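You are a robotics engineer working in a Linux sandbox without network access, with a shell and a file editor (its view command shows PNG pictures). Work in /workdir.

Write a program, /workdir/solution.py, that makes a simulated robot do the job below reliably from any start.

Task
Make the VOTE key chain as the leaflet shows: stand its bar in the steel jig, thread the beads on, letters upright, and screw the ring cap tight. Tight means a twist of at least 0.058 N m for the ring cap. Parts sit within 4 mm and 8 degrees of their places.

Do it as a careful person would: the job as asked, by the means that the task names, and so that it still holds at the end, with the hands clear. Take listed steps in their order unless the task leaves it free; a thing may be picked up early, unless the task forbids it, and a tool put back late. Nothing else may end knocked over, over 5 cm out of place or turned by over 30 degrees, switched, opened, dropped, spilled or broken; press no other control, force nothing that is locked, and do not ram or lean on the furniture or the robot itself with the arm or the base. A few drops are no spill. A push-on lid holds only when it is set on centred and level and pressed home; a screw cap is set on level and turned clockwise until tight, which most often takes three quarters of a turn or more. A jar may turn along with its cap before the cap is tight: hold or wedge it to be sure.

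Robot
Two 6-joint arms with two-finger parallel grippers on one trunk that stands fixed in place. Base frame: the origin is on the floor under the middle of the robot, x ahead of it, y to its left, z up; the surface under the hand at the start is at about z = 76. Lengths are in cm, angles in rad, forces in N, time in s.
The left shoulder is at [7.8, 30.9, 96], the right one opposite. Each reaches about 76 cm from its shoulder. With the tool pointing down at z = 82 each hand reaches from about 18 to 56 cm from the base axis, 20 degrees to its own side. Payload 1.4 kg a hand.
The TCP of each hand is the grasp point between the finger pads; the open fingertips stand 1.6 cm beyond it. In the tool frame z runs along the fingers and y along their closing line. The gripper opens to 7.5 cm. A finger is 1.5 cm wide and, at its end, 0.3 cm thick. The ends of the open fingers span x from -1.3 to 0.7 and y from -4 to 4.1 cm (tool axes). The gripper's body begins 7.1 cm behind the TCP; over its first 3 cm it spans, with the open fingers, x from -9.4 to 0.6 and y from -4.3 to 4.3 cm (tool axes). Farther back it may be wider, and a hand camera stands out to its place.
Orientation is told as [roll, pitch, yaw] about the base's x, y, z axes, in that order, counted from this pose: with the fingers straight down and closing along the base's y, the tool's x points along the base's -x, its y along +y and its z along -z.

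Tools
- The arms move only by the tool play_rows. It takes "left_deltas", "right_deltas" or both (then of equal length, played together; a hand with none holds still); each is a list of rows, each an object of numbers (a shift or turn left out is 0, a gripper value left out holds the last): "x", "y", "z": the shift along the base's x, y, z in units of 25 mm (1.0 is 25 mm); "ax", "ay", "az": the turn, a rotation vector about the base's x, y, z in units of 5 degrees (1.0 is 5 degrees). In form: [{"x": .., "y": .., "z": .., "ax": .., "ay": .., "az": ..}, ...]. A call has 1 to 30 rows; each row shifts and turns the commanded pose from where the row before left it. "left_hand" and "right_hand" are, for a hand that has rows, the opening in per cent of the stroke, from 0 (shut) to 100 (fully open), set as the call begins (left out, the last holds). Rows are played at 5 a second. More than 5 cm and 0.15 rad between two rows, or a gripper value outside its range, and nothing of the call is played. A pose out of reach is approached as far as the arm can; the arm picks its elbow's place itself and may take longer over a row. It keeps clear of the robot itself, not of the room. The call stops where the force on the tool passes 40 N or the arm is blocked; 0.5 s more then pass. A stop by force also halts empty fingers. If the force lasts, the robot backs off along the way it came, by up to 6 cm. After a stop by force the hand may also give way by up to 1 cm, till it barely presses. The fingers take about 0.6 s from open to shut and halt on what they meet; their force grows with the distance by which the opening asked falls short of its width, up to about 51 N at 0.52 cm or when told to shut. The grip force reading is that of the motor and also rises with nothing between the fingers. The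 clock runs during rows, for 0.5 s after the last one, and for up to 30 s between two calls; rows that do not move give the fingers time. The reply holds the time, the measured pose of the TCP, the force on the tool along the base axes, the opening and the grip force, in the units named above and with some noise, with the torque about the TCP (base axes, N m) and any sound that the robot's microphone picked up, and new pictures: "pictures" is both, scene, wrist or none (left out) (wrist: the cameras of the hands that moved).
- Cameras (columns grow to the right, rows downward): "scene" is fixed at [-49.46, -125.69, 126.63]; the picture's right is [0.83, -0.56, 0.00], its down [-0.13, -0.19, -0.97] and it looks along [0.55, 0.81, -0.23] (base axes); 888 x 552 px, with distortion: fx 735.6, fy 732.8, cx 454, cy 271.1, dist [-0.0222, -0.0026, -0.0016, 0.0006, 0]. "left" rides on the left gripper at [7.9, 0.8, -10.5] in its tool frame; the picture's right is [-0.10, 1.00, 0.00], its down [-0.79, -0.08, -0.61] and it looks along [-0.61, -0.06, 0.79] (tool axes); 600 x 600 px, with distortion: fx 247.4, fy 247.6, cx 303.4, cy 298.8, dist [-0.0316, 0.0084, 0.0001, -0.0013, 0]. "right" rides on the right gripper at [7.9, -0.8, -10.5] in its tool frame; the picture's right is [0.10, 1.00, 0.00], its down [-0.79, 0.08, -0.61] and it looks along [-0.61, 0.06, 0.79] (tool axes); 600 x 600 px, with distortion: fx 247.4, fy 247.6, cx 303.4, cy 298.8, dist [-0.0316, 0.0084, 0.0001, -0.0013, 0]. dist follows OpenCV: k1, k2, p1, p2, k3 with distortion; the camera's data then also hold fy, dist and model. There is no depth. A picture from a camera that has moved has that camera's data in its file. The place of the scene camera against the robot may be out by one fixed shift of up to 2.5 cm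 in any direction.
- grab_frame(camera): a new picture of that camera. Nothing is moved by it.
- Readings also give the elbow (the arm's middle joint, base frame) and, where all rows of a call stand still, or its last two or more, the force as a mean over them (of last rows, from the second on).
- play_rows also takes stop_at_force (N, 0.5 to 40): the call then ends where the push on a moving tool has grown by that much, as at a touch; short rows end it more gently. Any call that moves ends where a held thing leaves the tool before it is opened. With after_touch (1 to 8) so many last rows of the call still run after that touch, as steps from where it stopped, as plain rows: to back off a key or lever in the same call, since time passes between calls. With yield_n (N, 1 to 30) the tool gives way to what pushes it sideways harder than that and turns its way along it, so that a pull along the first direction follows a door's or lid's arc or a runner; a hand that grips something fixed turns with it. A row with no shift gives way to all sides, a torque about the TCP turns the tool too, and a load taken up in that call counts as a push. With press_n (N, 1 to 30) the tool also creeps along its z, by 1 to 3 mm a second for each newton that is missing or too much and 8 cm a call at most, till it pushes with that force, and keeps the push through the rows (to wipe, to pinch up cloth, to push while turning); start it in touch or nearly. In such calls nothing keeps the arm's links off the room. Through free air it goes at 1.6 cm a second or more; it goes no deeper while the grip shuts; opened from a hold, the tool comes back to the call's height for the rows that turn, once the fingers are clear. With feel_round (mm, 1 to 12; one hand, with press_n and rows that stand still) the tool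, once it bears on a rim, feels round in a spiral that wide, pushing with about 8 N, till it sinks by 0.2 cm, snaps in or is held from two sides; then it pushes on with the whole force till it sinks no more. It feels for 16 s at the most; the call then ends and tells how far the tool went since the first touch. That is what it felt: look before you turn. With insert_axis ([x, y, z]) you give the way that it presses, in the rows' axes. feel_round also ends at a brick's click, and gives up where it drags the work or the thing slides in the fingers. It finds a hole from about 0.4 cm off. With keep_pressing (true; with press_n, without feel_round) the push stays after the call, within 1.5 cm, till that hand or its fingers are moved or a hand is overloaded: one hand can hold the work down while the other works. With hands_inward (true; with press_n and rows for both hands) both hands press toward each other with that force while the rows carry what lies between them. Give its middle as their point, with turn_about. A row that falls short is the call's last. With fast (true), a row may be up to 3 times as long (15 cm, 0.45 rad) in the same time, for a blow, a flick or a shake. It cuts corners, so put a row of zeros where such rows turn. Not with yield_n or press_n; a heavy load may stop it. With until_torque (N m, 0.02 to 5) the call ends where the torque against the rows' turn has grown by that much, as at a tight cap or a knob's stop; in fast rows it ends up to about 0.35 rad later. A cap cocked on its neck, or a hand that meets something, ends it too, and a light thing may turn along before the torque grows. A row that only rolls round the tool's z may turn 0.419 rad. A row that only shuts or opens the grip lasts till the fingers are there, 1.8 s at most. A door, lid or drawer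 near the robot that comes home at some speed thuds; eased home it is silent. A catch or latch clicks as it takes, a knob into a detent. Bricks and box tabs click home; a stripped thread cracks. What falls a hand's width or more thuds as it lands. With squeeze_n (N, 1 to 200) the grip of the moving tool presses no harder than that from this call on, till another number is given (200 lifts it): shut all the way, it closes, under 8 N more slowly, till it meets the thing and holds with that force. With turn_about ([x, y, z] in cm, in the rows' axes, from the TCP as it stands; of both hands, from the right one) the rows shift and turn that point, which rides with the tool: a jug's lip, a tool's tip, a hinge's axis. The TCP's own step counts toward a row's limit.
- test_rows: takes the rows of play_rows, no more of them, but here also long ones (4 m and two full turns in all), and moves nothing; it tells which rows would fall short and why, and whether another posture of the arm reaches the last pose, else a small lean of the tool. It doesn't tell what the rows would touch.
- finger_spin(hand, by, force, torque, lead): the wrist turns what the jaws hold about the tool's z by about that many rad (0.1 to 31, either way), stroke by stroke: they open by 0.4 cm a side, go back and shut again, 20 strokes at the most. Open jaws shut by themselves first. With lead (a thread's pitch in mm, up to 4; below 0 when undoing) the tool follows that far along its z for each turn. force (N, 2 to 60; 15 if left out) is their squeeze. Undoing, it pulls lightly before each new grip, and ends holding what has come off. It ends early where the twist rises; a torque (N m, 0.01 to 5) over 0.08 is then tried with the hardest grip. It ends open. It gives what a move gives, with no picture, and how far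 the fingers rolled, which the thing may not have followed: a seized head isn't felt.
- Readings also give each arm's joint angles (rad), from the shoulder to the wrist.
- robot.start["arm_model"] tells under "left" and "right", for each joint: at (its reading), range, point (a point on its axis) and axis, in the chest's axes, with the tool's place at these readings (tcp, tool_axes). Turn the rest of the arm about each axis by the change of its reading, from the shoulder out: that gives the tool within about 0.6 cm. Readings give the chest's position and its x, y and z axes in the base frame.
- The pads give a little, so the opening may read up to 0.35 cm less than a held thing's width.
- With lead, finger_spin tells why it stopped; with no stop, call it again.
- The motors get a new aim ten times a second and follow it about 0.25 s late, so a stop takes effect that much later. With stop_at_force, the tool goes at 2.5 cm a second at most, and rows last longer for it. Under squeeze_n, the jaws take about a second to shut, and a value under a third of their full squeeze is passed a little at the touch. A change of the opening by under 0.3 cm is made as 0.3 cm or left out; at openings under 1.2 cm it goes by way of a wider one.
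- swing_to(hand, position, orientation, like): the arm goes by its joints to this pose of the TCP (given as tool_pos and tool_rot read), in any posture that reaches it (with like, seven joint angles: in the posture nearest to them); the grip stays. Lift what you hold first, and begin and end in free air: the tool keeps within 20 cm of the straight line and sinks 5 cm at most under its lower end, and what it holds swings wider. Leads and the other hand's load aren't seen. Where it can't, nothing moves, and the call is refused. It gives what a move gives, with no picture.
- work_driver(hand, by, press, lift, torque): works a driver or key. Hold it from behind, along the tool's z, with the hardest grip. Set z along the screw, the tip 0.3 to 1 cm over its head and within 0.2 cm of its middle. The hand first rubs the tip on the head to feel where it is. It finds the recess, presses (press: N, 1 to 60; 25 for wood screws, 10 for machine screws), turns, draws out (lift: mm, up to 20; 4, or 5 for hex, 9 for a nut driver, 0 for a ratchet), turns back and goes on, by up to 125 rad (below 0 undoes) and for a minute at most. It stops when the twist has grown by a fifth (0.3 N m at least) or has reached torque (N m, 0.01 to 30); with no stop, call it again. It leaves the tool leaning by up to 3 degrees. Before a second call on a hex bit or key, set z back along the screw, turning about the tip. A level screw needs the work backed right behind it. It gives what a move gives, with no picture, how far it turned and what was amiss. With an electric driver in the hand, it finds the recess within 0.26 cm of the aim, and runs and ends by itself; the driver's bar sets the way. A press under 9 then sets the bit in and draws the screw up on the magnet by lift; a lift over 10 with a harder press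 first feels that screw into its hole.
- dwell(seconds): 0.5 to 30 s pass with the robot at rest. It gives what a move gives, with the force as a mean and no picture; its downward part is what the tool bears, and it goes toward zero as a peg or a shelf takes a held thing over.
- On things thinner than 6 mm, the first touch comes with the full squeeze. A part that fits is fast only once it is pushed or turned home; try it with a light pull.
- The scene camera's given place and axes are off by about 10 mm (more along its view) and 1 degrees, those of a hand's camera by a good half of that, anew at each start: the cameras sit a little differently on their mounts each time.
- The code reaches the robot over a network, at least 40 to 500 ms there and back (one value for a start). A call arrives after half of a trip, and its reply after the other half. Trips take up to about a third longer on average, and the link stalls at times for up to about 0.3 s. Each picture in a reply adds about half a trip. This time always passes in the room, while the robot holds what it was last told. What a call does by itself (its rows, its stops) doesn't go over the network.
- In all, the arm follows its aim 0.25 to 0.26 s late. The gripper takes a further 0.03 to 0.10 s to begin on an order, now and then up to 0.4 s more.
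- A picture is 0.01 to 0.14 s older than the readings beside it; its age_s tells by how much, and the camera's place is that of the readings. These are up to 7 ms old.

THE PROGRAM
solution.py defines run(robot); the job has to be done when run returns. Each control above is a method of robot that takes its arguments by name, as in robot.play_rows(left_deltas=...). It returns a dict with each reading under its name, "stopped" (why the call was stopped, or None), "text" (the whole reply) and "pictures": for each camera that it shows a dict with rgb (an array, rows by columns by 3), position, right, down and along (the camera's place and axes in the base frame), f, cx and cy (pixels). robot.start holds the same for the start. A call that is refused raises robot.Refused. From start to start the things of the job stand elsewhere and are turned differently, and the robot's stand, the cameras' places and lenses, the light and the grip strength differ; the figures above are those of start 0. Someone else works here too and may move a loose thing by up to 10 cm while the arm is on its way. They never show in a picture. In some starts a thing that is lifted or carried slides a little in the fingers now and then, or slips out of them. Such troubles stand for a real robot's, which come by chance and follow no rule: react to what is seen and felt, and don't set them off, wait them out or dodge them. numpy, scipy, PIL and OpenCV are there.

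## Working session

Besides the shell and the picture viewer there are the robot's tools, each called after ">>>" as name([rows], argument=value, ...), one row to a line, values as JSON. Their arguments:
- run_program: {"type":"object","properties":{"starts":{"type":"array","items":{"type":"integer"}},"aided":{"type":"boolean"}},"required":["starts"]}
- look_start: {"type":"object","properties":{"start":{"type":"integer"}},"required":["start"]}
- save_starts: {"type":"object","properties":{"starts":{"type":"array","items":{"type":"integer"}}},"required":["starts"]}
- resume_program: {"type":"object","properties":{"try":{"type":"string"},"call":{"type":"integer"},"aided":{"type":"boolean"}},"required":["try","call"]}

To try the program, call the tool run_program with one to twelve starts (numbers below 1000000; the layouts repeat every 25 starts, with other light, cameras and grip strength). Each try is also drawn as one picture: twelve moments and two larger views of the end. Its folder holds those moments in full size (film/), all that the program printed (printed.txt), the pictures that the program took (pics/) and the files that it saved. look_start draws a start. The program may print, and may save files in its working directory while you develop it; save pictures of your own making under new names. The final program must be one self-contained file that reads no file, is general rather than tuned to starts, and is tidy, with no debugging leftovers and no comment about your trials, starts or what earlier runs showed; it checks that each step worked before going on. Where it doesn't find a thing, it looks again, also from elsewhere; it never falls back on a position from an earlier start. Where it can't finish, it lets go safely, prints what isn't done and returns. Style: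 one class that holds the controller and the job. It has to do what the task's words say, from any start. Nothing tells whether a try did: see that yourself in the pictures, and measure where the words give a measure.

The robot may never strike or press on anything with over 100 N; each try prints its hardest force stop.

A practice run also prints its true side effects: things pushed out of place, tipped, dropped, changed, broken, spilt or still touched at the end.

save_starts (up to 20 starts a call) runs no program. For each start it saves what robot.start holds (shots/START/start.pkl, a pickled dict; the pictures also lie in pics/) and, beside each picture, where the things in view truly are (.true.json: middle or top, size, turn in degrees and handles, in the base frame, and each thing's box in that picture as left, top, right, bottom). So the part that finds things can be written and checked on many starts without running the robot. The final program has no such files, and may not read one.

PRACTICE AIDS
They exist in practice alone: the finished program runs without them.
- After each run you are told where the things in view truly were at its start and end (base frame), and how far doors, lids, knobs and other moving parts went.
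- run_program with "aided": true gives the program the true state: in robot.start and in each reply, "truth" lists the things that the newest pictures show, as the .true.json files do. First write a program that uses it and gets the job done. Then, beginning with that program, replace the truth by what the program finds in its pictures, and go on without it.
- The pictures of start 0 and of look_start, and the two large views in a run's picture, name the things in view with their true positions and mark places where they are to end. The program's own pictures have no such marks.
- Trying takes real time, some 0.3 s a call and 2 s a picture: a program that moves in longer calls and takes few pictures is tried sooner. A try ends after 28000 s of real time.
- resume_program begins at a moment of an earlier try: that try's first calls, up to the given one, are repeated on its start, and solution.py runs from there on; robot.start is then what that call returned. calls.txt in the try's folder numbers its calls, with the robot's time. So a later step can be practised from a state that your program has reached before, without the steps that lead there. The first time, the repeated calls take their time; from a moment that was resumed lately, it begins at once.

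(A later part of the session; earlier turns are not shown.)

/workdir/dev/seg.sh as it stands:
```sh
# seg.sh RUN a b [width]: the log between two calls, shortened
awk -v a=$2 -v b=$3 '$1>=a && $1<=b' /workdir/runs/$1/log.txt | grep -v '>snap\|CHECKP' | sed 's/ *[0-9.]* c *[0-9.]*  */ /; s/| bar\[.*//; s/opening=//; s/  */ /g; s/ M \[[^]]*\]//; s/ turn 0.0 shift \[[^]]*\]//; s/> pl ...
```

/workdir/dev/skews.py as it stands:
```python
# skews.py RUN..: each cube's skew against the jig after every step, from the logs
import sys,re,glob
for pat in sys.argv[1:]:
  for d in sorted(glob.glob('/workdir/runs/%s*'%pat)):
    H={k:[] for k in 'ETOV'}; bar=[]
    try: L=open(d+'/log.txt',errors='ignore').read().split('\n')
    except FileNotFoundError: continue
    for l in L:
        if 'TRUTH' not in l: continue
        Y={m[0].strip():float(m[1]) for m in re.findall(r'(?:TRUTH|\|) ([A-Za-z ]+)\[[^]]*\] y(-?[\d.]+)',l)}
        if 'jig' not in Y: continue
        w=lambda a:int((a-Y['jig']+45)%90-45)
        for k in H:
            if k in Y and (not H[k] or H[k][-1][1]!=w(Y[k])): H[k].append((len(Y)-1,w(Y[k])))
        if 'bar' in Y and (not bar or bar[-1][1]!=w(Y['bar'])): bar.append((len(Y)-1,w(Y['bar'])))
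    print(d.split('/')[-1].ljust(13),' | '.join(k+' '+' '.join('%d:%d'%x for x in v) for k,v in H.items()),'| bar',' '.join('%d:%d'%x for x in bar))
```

```bash
cd /workdir; cp dev/main.py solution.py; python3 dev/skews.py 056; grep -a '!!' runs/056_*/log.txt | cut -c1-220; for r in 137 144; do c=$(grep -a '!!' runs/056_start$r/log.txt | head -1 | awk '{print $1}'); echo == $r; bash dev/seg.sh 056_start$r $((c-12)) $c 200 | grep -v '= see'| tail -26; done
```

```text
056_start122  E 3:2 4:3 8:1 | T 4:4 8:5 8:2 | O 5:3 8:0 | V 6:1 8:2 8:-2 | bar 1:0 8:-2
056_start123  E 3:2 8:1 8:0 | T 4:3 8:2 | O 5:2 | V 6:2 | bar 1:0 8:-1
056_start124  E 3:3 4:4 8:2 | T 4:3 8:2 | O 5:3 8:2 | V 6:3 7:-3 7:3 8:2 | bar 1:-1 2:0 8:-2
056_start125  E 3:-6 3:2 8:1 | T 4:3 6:2 8:1 | O 5:2 8:0 | V 6:2 8:0 | bar 1:0 8:-2
056_start133  E 3:2 8:-1 | T 4:2 8:-1 | O 5:3 8:-1 | V 6:4 8:0 | bar 1:0 4:-1 6:0 8:-2
056_start137  E 3:3 5:2 8:1 8:-1 | T 4:3 5:-1 8:-2 8:-4 | O 5:3 8:2 8:0 | V 6:2 8:1 8:-2 | bar 1:-1 2:0 8:-1 8:-3
056_start144  E 3:4 4:5 8:4 8:2 | T 4:3 8:1 | O 5:3 8:1 | V 6:3 8:1 | bar 1:0 8:-2
056_start146  E 3:3 8:1 | T 4:3 8:1 | O 5:3 8:1 | V 6:3 8:1 | bar 1:0 8:1
runs/056_start124/log.txt:  64  113.6 c 44.4    !! RuntimeError('the jig is not to be seen') @ survey>map_bench
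runs/056_start124/log.txt: 413  824.1 c188.9    !! RuntimeError('a move was cut short: stopped in row 7 (right hand): the held thing left the tool; the commanded pose is now the measured one') @ set_cap>fetch>pick>slide>
runs/056_start137/log.txt: 326  634.0 c163.3    !! RuntimeError('a move was cut short: stopped in row 1 (left hand): the held thing left the tool; the commanded pose is now the measured one') @ set_cap>fetch>pick>take_ho
runs/056_start144/log.txt: 250  482.7 c122.6    !! RuntimeError('the last round could not be taken where it was') @ thread>fetch>pick>take_hold
== 137
 316 l 24 {'left_hand': 25.07} p [ 46.34 -10.84 83.29] tr [ 1 0 -1] F [-3.1 2.6 0.6] w 1.92 0.0 
 316 close_in cap left [[ 46.96 -10.16 78.68] z[ 0.28 -0.53 -0.8 ]]
 316 confirm cap left 0.70
 317 fit ov255 cap_model l s=0.44 rda [ 1.03 -1.16 -0.08]
 317 truth cap[ 45.3 -12.3 77.3] y-62.0 t97 err[-0.6 1.7 1.2] dyaw2 tilt98 
 318 l 5 p [46.02 -9.76 80.42] tr [ 1 -1 -1] F [-0.9 -0.5 1.5] w 1.92 0.1 
 318 confirm cap left
 319 fit ov256 cap_model l s=0.46 rda [-0.32 -0.51 -0.06]
 319 truth cap[ 45.3 -12.3 77.3] y-62.0 t97 err[-0.6 1.7 1.2] dyaw2 tilt98 
 320 l 6 p [ 46.67 -11.01 78.86] tr [ 0 -1 -3] F [ 1.5 -0.8 2.4] w 1.92 0.1 
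 320 confirm cap left 0.25
 321 fit ov257 cap_model l s=0.53 rda [2.7 0.72 0.12]
 321 truth cap[ 45.5 -12.5 77.3] y-62.0 t97 err[-2.6 3.6 1.2] dyaw2 tilt98 
 322 l 4 p [ 46.55 -11.29 78.94] tr [ 1 0 -2] F [-2.5 3. 1.5] w 1.92 0.1 
 322 confirm cap left 0.25
 323 fit ov258 cap_model l s=0.47 rda [-0.31 0.11 0.01]
 323 truth cap[ 45.4 -12.5 77.3] y-62.0 t97 err[-1.6 3.7 1.2] dyaw2 tilt98 
 324 l 4 p [ 46.49 -11.11 78.89] tr [ 2 -1 -2] F [-3.3 2.7 1.3] w 1.92 0.1 
 324 confirm cap left 0.25
 325 fit ov259 cap_model l s=0.47 rda [-0.21 -0.51 -0.06]
 325 truth cap[ 45.4 -12.5 77.3] y-62.0 t97 err[-1.6 3.7 1.2] dyaw2 tilt98 
 325 = close_in True
 326 l 1 {'squeeze_n': 5.0, 'left_hand': 0.0} p [ 46.83 -11.36 79.17] tr [-2 1 -4] F [ 1.7 -0.9 0.5] w 0.0 15.7 stopped in row 1 (left hand): the held thing left the tool; the commanded pose is now th
 326 !! RuntimeError('a move was cut short: stopped in row 1 (left hand): the held thing left the tool; the commanded pose is now the measured one') @ set_cap>fetch>pick>take_hold>grip>move
 326 recover
 326 withdraw left
== 144
 242 park left
 243 l 22 p [27.87 41.85 96.56] tr [-2 1 1] F [ 0.5 -0.8 -1.5] w 7.49 0.1 
 244 r 20 p [ 42.99 -14.6 94.64] tr [ 1 0 -1] F [0.2 0.4 1.5] w 2.66 0.1 
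 246 r 5 p [ 46. -16.66 93.49] tr [-1 1 0] F [-2.1 -0.6 -0.6] w 2.66 0.0 
 247 fit ov114 sides_model('V',) r s=0.73 rda [ 0.08 0.16 -0. ]
 247 fit ov115 sides_model('V',) r s=0.68 rda [0.67 0.17 0. ]
 247 fit ov116 sides_model('V',) r s=0.58 rda [ 0.25 0.33 -0. ]
 247 TRUTH jig[ 42.5 -15. 77.1] y-90.0 t0 err[ 0. -0.3 0. ] dyaw0 tilt0 
 247 thread last round
 247 fetch last round list48 92.30
 247 plan last round list48 92.30 set True
 247 = plan {key=(right,(waist,29)) grasp={key=(waist,29) 3.00 cost=0.00} to=[[ 42.2 -16.76 88.35] z[ 0. -0. 1.]] final=True}
 247 pick last round right {key=(waist,29) 3.00 cost=0.00}
 247 take_hold last round right {key=(waist,29) 3.00 cost=0.00} 4.50 35.00
 248 r 17 {'right_hand': 40.0} p [35.59 20.23 83.21] tr [-1 0 0] F [-0.8 0.5 1.5] w 2.96 0.1 
 248 close_in last round right [[37.25 17.86 77.7 ] z[ 0.15 0.59 -0.79]]
 248 confirm last round right 0.70
 249 fit ov117 round_model r s=0.04 rda [ 0.86 0.58 -0. ]
 249 = confirm False
 249 truth last round[41.3 21.5 76.7] y126.0 t0 err[-55.1 -13.3 -0.4] dyaw27 tilt0 
 249 = close_in False
 250 r 1 p [35.59 20.23 83.2 ] tr [-1 0 0] F [-1.1 -0.8 1.9] w 2.96 0.1 
 250 !! RuntimeError('the last round could not be taken where it was') @ thread>fetch>pick>take_hold
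 250 recover
 250 survey
 250 scan
```

```bash
cd /workdir; cmp solution.py dev/main.py && echo same; wc solution.py; ls runs | tail -5
```

```text
same
  2121  14554 111913 solution.py
056_start125
056_start133
056_start137
056_start144
056_start146
```

>>> run_program(starts=[200,203,208,210,216,221], aided=false)

```text
start 200: the program ran to its end; ended at 904 s after 428 calls; force stops 0; side effects: none; picture: runs/057_start200/film.png
truly, at the start (base frame, cm): beading jig middle [38.4, -24.1, 77.1], turned 35.0 degrees; key chain bar middle [43.6, -8.8, 83.2], turned -90.0 degrees; round bead middle [34.6, 6.6, 76.7], turned 167.0 degrees; gold e bead middle [39.9, 14.9, 76.8], turned -82.0 degrees; red t bead middle [38.4, 10.8, 77.6], turned -85.0 degrees; silver o bead middle [44.8, 7.3, 77.6], turned -11.0 degrees; blue v bead middle [38.4, 4.4, 77.6], turned -96.0 degrees; round bead middle [34.6, -4.6, 76.7], turned 80.0 degrees; ring cap middle [47.3, -7.9, 76.6], turned -14.0 degrees; bead board middle [41.0, 1.0, 77.0], turned -90.0 degrees; key chain leaflet middle [56.0, -10.0, 90.5], turned -90.0 degrees
truly, at the end (base frame, cm): beading jig middle [38.4, -24.1, 77.1], turned 35.0 degrees; key chain bar middle [38.4, -24.1, 83.2], turned -146.0 degrees; round bead middle [38.4, -24.1, 79.9], turned -158.0 degrees; gold e bead middle [38.4, -24.1, 81.4], turned -145.0 degrees; red t bead middle [38.4, -24.1, 83.1], turned -52.0 degrees; silver o bead middle [38.4, -24.1, 84.8], turned -53.0 degrees; blue v bead middle [38.4, -24.2, 86.5], turned -53.0 degrees; round bead middle [38.4, -24.1, 88.1], turned 126.0 degrees; ring cap middle [38.4, -24.1, 90.9], turned -61.0 degrees; stir stick middle [43.4, 53.2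, 76.1], turned -94.0 degrees; stir stick middle [46.6, 54.0, 76.1], turned -89.0 degrees; stir stick middle [49.8, 53.2, 76.1], turned -92.0 degrees; stir stick middle [53.0, 54.0, 76.1], turned -87.0 degrees; mixing cup middle [65.0, 45.0, 80.3], turned -90.0 degrees; kitchen scale tare button middle [60.9, 21.5, 77.9], slid to -0.0 (shut 0.0, open 0.2); coaster mould middle [65.0, -48.5, 76.8], turned -90.0 degrees
truly, parts that move: kitchen scale tare button slides from 0 (shut) to 2 (open) mm: -0 at the start, -0 to -0 on the way, -0 at the end; letter mould left edge turns from 0 (shut) to 80 (open) degrees: 0 at the start, 0 to 0 on the way, 0 at the end; charm mould right edge turns from 0 (shut) to 80 (open) degrees: -0 at the start, -0 to -0 on the way, -0 at the end; letter mould right edge turns from 0 (shut) to 80 (open) degrees: 0 at the start, 0 to 0 on the way, 0 at the end
The key chain is made and its cap is tight.

start 203: the program ran to its end; ended at 1165 s after 566 calls; force stops 0; side effects: none; picture: runs/057_start203/film.png
truly, at the start (base frame, cm): beading jig middle [45.4, -5.5, 77.1], turned 37.0 degrees; key chain bar middle [48.6, 6.2, 83.2], turned -90.0 degrees; round bead middle [53.4, 21.2, 76.8], turned -164.0 degrees; gold e bead middle [39.6, 25.3, 76.8], turned -43.0 degrees; red t bead middle [43.4, 25.8, 77.6], turned -85.0 degrees; silver o bead middle [48.6, 25.8, 77.6], turned -76.0 degrees; blue v bead middle [43.5, 8.8, 77.6], turned 104.0 degrees; round bead middle [45.0, 20.1, 77.5], turned -60.0 degrees; ring cap middle [39.6, 15.5, 76.5], turned -173.0 degrees; bead board middle [46.0, 16.0, 77.0], turned -90.0 degrees; key chain leaflet middle [61.0, 5.0, 90.5], turned -90.0 degrees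; kitchen scale tare button middle [65.9, 36.5, 77.9], slid to -0.0 (shut 0.0, open 0.2)
truly, at the end (base frame, cm): beading jig middle [45.4, -5.5, 77.1], turned 37.0 degrees; key chain bar middle [45.4, -5.5, 83.2], turned -54.0 degrees; round bead middle [45.4, -5.5, 88.1], turned -120.0 degrees; gold e bead middle [45.4, -5.5, 81.4], turned -52.0 degrees; red t bead middle [45.4, -5.5, 83.1], turned -51.0 degrees; silver o bead middle [45.4, -5.5, 84.8], turned 129.0 degrees; blue v bead middle [45.4, -5.5, 86.5], turned 128.0 degrees; round bead middle [45.4, -5.5, 79.9], turned -42.0 degrees; ring cap middle [45.4, -5.5, 90.9], turned -56.0 degrees; silver key clip middle [45.5, -66.1, 76.2], turned -90.0 degrees; bead board middle [46.0, 16.4, 77.0], turned -90.0 degrees; brass key clip middle [44.5, -70.6, 76.2], turned -90.0 degrees; stir stick middle [48.4, 68.2, 76.1], turned -94.0 degrees; stir stick middle [51.6, 69.0, 76.1], turned -89.0 degrees; kitchen scale tare button middle [65.9, 36.5, 77.9], slid to -0.0 (shut 0.0, open 0.2); stir stick middle [54.8, 68.2, 76.1], turned -92.0 degrees
truly, parts that move: kitchen scale tare button slides from 0 (shut) to 2 (open) mm: -0 at the start, -0 to -0 on the way, -0 at the end; letter mould left edge turns from 0 (shut) to 80 (open) degrees: 0 at the start, 0 to 0 on the way, 0 at the end; charm mould right edge turns from 0 (shut) to 80 (open) degrees: -0 at the start, -0 to -0 on the way, -0 at the end; letter mould right edge turns from 0 (shut) to 80 (open) degrees: 0 at the start, 0 to 0 on the way, 0 at the end
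The key chain is made and its cap is tight.

start 208: the program ran to its end; ended at 1503 s after 835 calls; force stops 0; side effects: none; picture: runs/057_start208/film.png
truly, at the start (base frame, cm): beading jig middle [45.4, -7.4, 77.1], turned 2.0 degrees; key chain bar middle [48.6, 1.2, 83.2], turned -90.0 degrees; round bead middle [37.4, 18.2, 76.8], turned 131.0 degrees; gold e bead middle [46.1, 6.0, 77.6], turned 170.0 degrees; red t bead middle [49.8, 24.8, 76.8], turned 66.0 degrees; silver o bead middle [53.7, 19.4, 76.8], turned -92.0 degrees; blue v bead middle [40.1, 14.7, 77.3], turned 144.0 degrees; round bead middle [37.0, 8.0, 76.7], turned -140.0 degrees; ring cap middle [47.9, 16.0, 77.3], turned -59.0 degrees; bead board middle [46.0, 11.0, 77.0], turned -90.0 degrees; key chain leaflet middle [60.1, -7.0, 90.5], turned -91.0 degrees; kitchen scale tare button middle [65.9, 31.5, 77.9], slid to -0.0 (shut 0.0, open 0.2)
truly, at the end (base frame, cm): beading jig middle [45.4, -7.4, 77.1], turned 2.0 degrees; key chain bar middle [45.4, -7.4, 83.2], turned -90.0 degrees; round bead middle [45.4, -7.4, 88.1], turned -119.0 degrees; gold e bead middle [45.3, -7.4, 81.4], turned -89.0 degrees; red t bead middle [45.4, -7.4, 83.1], turned 90.0 degrees; silver o bead middle [45.4, -7.4, 84.8], turned -177.0 degrees; blue v bead middle [45.4, -7.4, 86.5], turned 92.0 degrees; round bead middle [45.3, -7.4, 79.9], turned -27.0 degrees; ring cap middle [45.4, -7.4, 90.9], turned -69.0 degrees; stir stick middle [48.4, 63.2, 76.1], turned -94.0 degrees; stir stick middle [51.6, 64.0, 76.1], turned -89.0 degrees; stir stick middle [54.8, 63.2, 76.1], turned -92.0 degrees; silver key clip middle [45.5, -71.1, 76.2], turned -90.0 degrees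; bead board middle [46.0, 11.0, 77.0], turned -90.0 degrees; stir stick middle [58.0, 64.0, 76.1], turned -87.0 degrees; kitchen scale tare button middle [65.9, 31.5, 77.9], slid to -0.0 (shut 0.0, open 0.2)
truly, parts that move: kitchen scale tare button slides from 0 (shut) to 2 (open) mm: -0 at the start, -0 to -0 on the way, -0 at the end; charm mould right edge turns from 0 (shut) to 80 (open) degrees: -0 at the start, -0 to -0 on the way, -0 at the end; letter mould left edge turns from 0 (shut) to 80 (open) degrees: 0 at the start, 0 to 0 on the way, 0 at the end; letter mould right edge turns from 0 (shut) to 80 (open) degrees: 0 at the start, 0 to 0 on the way, 0 at the end; charm mould left edge turns from 0 (shut) to 80 (open) degrees: 0 at the start, 0 to 0 on the way, 0 at the end
Trouble: the V could not be taken where it was.
The key chain is made and its cap is tight.

start 210: the program ran to its end; ended at 1338 s after 585 calls; force stops 0; side effects: none; picture: runs/057_start210/film.png
truly, at the start (base frame, cm): beading jig middle [46.9, -15.1, 77.1], turned 139.0 degrees; key chain bar middle [48.6, 1.2, 83.2], turned -90.0 degrees; round bead middle [43.5, 6.8, 77.5], turned 67.0 degrees; gold e bead middle [50.1, 11.6, 77.6], turned 168.0 degrees; red t bead middle [39.2, 14.1, 76.8], turned 26.0 degrees; silver o bead middle [46.4, 25.0, 76.8], turned 84.0 degrees; blue v bead middle [58.8, 25.9, 76.8], turned 152.0 degrees; round bead middle [43.0, 10.5, 77.5], turned -102.0 degrees; ring cap middle [44.2, -2.4, 76.7], turned 99.0 degrees; key chain leaflet middle [61.0, 0.0, 90.5], turned -90.0 degrees; bead board middle [46.0, 11.0, 77.0], turned -90.0 degrees; stir stick middle [48.4, 63.2, 76.1], turned -94.0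 degrees; stir stick middle [51.6, 64.0, 76.1], turned -89.0 degrees; stir stick middle [54.8, 63.2, 76.1], turned -92.0 degrees; stir stick middle [58.0, 64.0, 76.1], turned -87.0 degrees
truly, at the end (base frame, cm): beading jig middle [46.9, -15.1, 77.1], turned 139.0 degrees; key chain bar middle [46.9, -15.1, 83.2], turned -43.0 degrees; round bead middle [46.9, -15.1, 88.1], turned 66.0 degrees; gold e bead middle [46.9, -15.1, 81.4], turned 138.0 degrees; red t bead middle [46.9, -15.1, 83.1], turned -42.0 degrees; silver o bead middle [46.9, -15.1, 84.8], turned 48.0 degrees; blue v bead middle [46.9, -15.1, 86.5], turned 137.0 degrees; round bead middle [47.0, -15.1, 79.9], turned -41.0 degrees; ring cap middle [46.9, -15.1, 90.9], turned -3.0 degrees; silver key clip middle [45.5, -71.1, 76.2], turned -90.0 degrees; bead board middle [46.1, 11.1, 77.0], turned -90.0 degrees; kitchen scale tare button middle [65.9, 31.5, 77.9], slid to -0.0 (shut 0.0, open 0.2); brass key clip middle [44.5, -75.6, 76.2], turned -90.0 degrees; art brush middle [64.5, -59.0, 76.5], turned -88.0 degrees
truly, parts that move: kitchen scale tare button slides from 0 (shut) to 2 (open) mm: -0 at the start, -0 to -0 on the way, -0 at the end; charm mould right edge turns from 0 (shut) to 80 (open) degrees: -0 at the start, -0 to -0 on the way, -0 at the end; letter mould left edge turns from 0 (shut) to 80 (open) degrees: 0 at the start, 0 to 0 on the way, 0 at the end; letter mould right edge turns from 0 (shut) to 80 (open) degrees: 0 at the start, 0 to 0 on the way, 0 at the end; charm mould left edge turns from 0 (shut) to 80 (open) degrees: 0 at the start, 0 to 0 on the way, 0 at the end
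The key chain is made and its cap is tight.

start 216: the program ran to its end; ended at 1109 s after 585 calls; force stops 0; side effects: none; picture: runs/057_start216/film.png
truly, at the start (base frame, cm): beading jig middle [45.9, -17.9, 77.1], turned -61.0 degrees; key chain bar middle [48.6, -3.8, 83.2], turned -90.0 degrees; round bead middle [40.9, 19.5, 76.7], turned -114.0 degrees; gold e bead middle [40.4, -7.6, 76.8], turned -157.0 degrees; red t bead middle [43.4, 15.8, 77.6], turned -85.0 degrees; silver o bead middle [47.6, 12.8, 77.6], turned 36.0 degrees; blue v bead middle [40.2, 6.2, 77.3], turned 58.0 degrees; round bead middle [41.1, 1.2, 77.5], turned -50.0 degrees; ring cap middle [50.8, 1.5, 77.0], turned -57.0 degrees; bead board middle [46.0, 6.0, 77.0], turned -90.0 degrees; key chain leaflet middle [61.0, -5.0, 90.5], turned -90.0 degrees; kitchen scale tare button middle [65.9, 26.5, 77.9], slid to -0.0 (shut 0.0, open 0.2)
truly, at the end (base frame, cm): beading jig middle [45.9, -17.9, 77.1], turned -61.0 degrees; key chain bar middle [45.9, -17.9, 83.2], turned -63.0 degrees; round bead middle [45.9, -17.9, 79.9], turned 174.0 degrees; gold e bead middle [45.9, -17.9, 81.4], turned -148.0 degrees; red t bead middle [45.9, -17.9, 83.1], turned -59.0 degrees; silver o bead middle [45.9, -17.9, 84.8], turned 31.0 degrees; blue v bead middle [45.9, -17.9, 86.5], turned -59.0 degrees; round bead middle [45.9, -17.9, 88.1], turned -89.0 degrees; ring cap middle [45.9, -17.9, 90.9], turned 42.0 degrees; silver key clip middle [45.5, -76.1, 76.2], turned -90.0 degrees; kitchen scale tare button middle [65.9, 26.5, 77.9], slid to -0.0 (shut 0.0, open 0.2); coaster mould middle [70.0, -43.5, 76.8], turned -90.0 degrees; bead board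 middle [46.1, 6.0, 77.0], turned -90.0 degrees
truly, parts that move: kitchen scale tare button slides from 0 (shut) to 2 (open) mm: -0 at the start, -0 to -0 on the way, -0 at the end; charm mould right edge turns from 0 (shut) to 80 (open) degrees: -0 at the start, -0 to -0 on the way, -0 at the end; letter mould left edge turns from 0 (shut) to 80 (open) degrees: 0 at the start, 0 to 0 on the way, 0 at the end; letter mould right edge turns from 0 (shut) to 80 (open) degrees: 0 at the start, 0 to 0 on the way, 0 at the end; charm mould left edge turns from 0 (shut) to 80 (open) degrees: 0 at the start, 0 to 0 on the way, 0 at the end
Trouble: the first round could not be taken where it was.
The key chain is made and its cap is tight.

start 221: the program ran to its end; ended at 1243 s after 572 calls; force stops 0; side effects: none; picture: runs/057_start221/film.png
truly, at the start (base frame, cm): beading jig middle [52.5, -25.0, 77.1], turned -90.0 degrees; key chain bar middle [53.6, -13.8, 83.2], turned -90.0 degrees; round bead middle [54.5, -8.9, 77.5], turned 150.0 degrees; gold e bead middle [44.6, -5.2, 76.8], turned -69.0 degrees; red t bead middle [49.0, 9.2, 77.3], turned 128.0 degrees; silver o bead middle [55.7, 3.0, 77.6], turned -30.0 degrees; blue v bead middle [55.3, 10.8, 76.8], turned -108.0 degrees; round bead middle [50.4, -6.5, 77.5], turned 95.0 degrees; ring cap middle [51.5, 4.5, 77.3], turned -94.0 degrees; bead board middle [51.0, -4.0, 77.0], turned -90.0 degrees; stir stick middle [53.4, 48.2, 76.1], turned -94.0 degrees; key chain leaflet middle [65.3, -12.8, 90.5], turned -90.0 degrees; stir stick middle [56.6, 49.0, 76.1], turned -89.0 degrees; stir stick middle [59.8, 48.2, 76.1], turned -92.0 degrees; stir stick middle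 [63.0, 49.0, 76.1], turned -87.0 degrees
truly, at the end (base frame, cm): beading jig middle [52.5, -25.0, 77.1], turned -90.0 degrees; key chain bar middle [52.5, -25.0, 83.2], turned -89.0 degrees; round bead middle [52.5, -25.0, 88.1], turned 110.0 degrees; gold e bead middle [52.5, -25.0, 81.4], turned -85.0 degrees; red t bead middle [52.5, -25.0, 83.1], turned 96.0 degrees; silver o bead middle [52.5, -25.0, 84.8], turned -85.0 degrees; blue v bead middle [52.5, -25.0, 86.5], turned -175.0 degrees; round bead middle [52.5, -25.0, 79.9], turned 137.0 degrees; ring cap middle [52.5, -25.0, 90.9], turned 92.0 degrees; key chain leaflet middle [65.3, -12.8, 90.5], turned -90.0 degrees
truly, parts that move: kitchen scale tare button slides from 0 (shut) to 2 (open) mm: -0 at the start, -0 to -0 on the way, -0 at the end; charm mould right edge turns from 0 (shut) to 80 (open) degrees: -0 at the start, -0 to -0 on the way, -0 at the end; letter mould left edge turns from 0 (shut) to 80 (open) degrees: 0 at the start, 0 to 0 on the way, 0 at the end
The key chain is made and its cap is tight.
```

View /workdir/runs/057_start208/film.png

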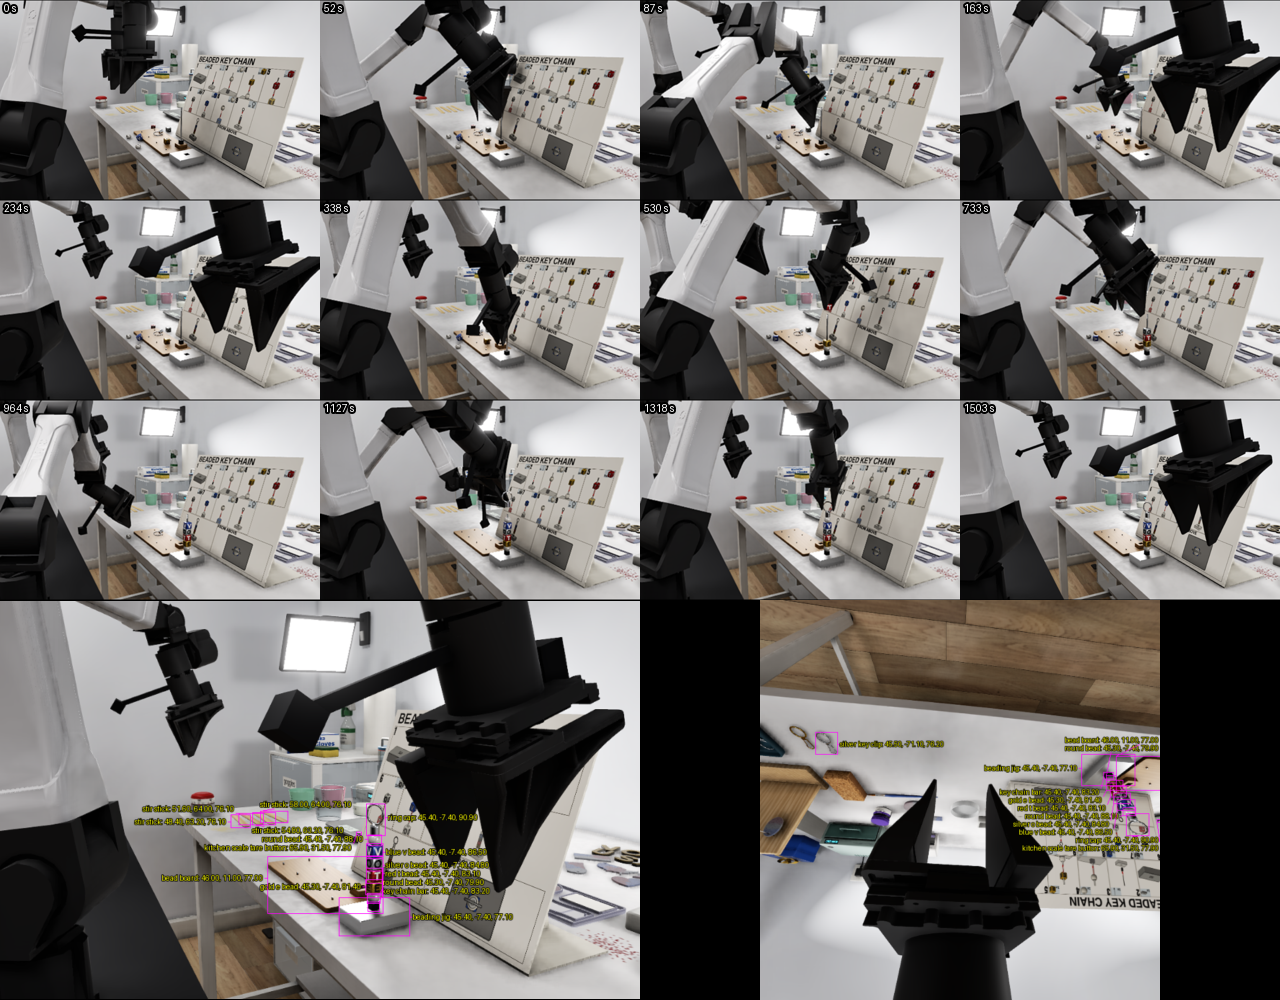

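```bash
cd /workdir; for r in runs/057_*; do echo $r; cat $r/printed.txt; ls $r | tr '\n' ' '; ls $r/film | tr '\n' ' '; echo; done
```

```text
runs/057_start200
The key chain is made and its cap is tight.
calls.txt film film.png pics printed.txt solution.py 00_0s.png 01_39s.png 02_63s.png 03_102s.png 04_164s.png 05_212s.png 06_289s.png 07_364s.png 08_454s.png 09_599s.png 10_746s.png 11_904s.png 
runs/057_start203
The key chain is made and its cap is tight.
calls.txt film film.png pics printed.txt solution.py 00_0s.png 01_25s.png 02_76s.png 03_108s.png 04_188s.png 05_256s.png 06_390s.png 07_487s.png 08_675s.png 09_835s.png 10_1088s.png 11_1165s.png 
runs/057_start208
Trouble: the V could not be taken where it was.
The key chain is made and its cap is tight.
calls.txt film film.png pics printed.txt solution.py 00_0s.png 01_52s.png 02_87s.png 03_163s.png 04_234s.png 05_338s.png 06_530s.png 07_733s.png 08_964s.png 09_1127s.png 10_1318s.png 11_1503s.png 
runs/057_start210
The key chain is made and its cap is tight.
calls.txt film film.png pics printed.txt solution.py 00_0s.png 01_49s.png 02_89s.png 03_122s.png 04_208s.png 05_310s.png 06_440s.png 07_604s.png 08_844s.png 09_989s.png 10_1159s.png 11_1338s.png 
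runs/057_start216
Trouble: the first round could not be taken where it was.
The key chain is made and its cap is tight.
calls.txt film film.png pics printed.txt solution.py 00_0s.png 01_46s.png 02_76s.png 03_147s.png 04_192s.png 05_239s.png 06_327s.png 07_408s.png 08_531s.png 09_739s.png 10_917s.png 11_1109s.png 
runs/057_start221
The key chain is made and its cap is tight.
calls.txt film film.png pics printed.txt solution.py 00_0s.png 01_48s.png 02_75s.png 03_123s.png 04_210s.png 05_314s.png 06_396s.png 07_553s.png 08_773s.png 09_1008s.png 10_1120s.png 11_1243s.png 
```

```bash
cd /workdir; for r in runs/057_start200 runs/057_start208; do ls $r/pics | tail -8 | tr '\n' ' '; echo; tail -25 $r/calls.txt | cut -c1-220; done; python3 -c "
from PIL import Image
print(Image.open('/workdir/runs/057_start200/film/11_904s.png').size)"; cat runs/057_start200/pics/$(ls runs/057_start200/pics | grep json | tail -1)
```

```text
454_right.json 454_right.png 462_right.json 462_right.png 464_right.json 464_right.png 466_right.json 466_right.png 
404 849.7 s play_rows
405 856.3 s play_rows
406 856.4 s grab_frame
407 857.8 s play_rows
408 857.9 s grab_frame
409 859.9 s play_rows
410 860.0 s grab_frame
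411 862.7 s play_rows
412 863.7 s play_rows
413 871.2 s play_rows
414 872.3 s play_rows
415 874.5 s play_rows
416 880.9 s play_rows
417 881.0 s grab_frame
418 882.4 s play_rows
419 882.5 s grab_frame
420 884.5 s play_rows
421 884.6 s grab_frame
422 887.3 s play_rows
423 888.3 s play_rows
424 896.1 s play_rows
425 897.3 s play_rows
426 898.4 s play_rows
427 900.6 s play_rows
428 904.1 s play_rows
874_right.json 874_right.png 881_right.json 881_right.png 883_right.json 883_right.png 885_right.json 885_right.png 
811 1463.0 s grab_frame
812 1465.1 s play_rows
813 1465.2 s grab_frame
814 1466.7 s play_rows
815 1466.8 s grab_frame
816 1468.3 s play_rows
817 1468.4 s grab_frame
818 1471.0 s play_rows
819 1472.1 s play_rows
820 1477.7 s play_rows
821 1479.1 s play_rows
822 1481.3 s play_rows
823 1485.7 s play_rows
824 1485.8 s grab_frame
825 1487.1 s play_rows
826 1487.2 s grab_frame
827 1489.2 s play_rows
828 1489.4 s grab_frame
829 1491.2 s play_rows
830 1492.7 s play_rows
831 1494.1 s play_rows
832 1495.9 s play_rows
833 1496.9 s play_rows
834 1499.0 s play_rows
835 1502.9 s play_rows
(640, 400)
{"position": [36.65, -31.68, 102.85], "right": [-0.9742, 0.2254, -0.0101], "down": [0.173, 0.7749, 0.6079], "along": [0.1448, 0.5905, -0.7939], "f": 247.4, "cx": 303.4, "cy": 298.8, "fy": 247.6, "dist": [-0.0316, 0.0084, 0.0001, -0.0013, 0], "model": "radial", "age_s": 0.028}
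```

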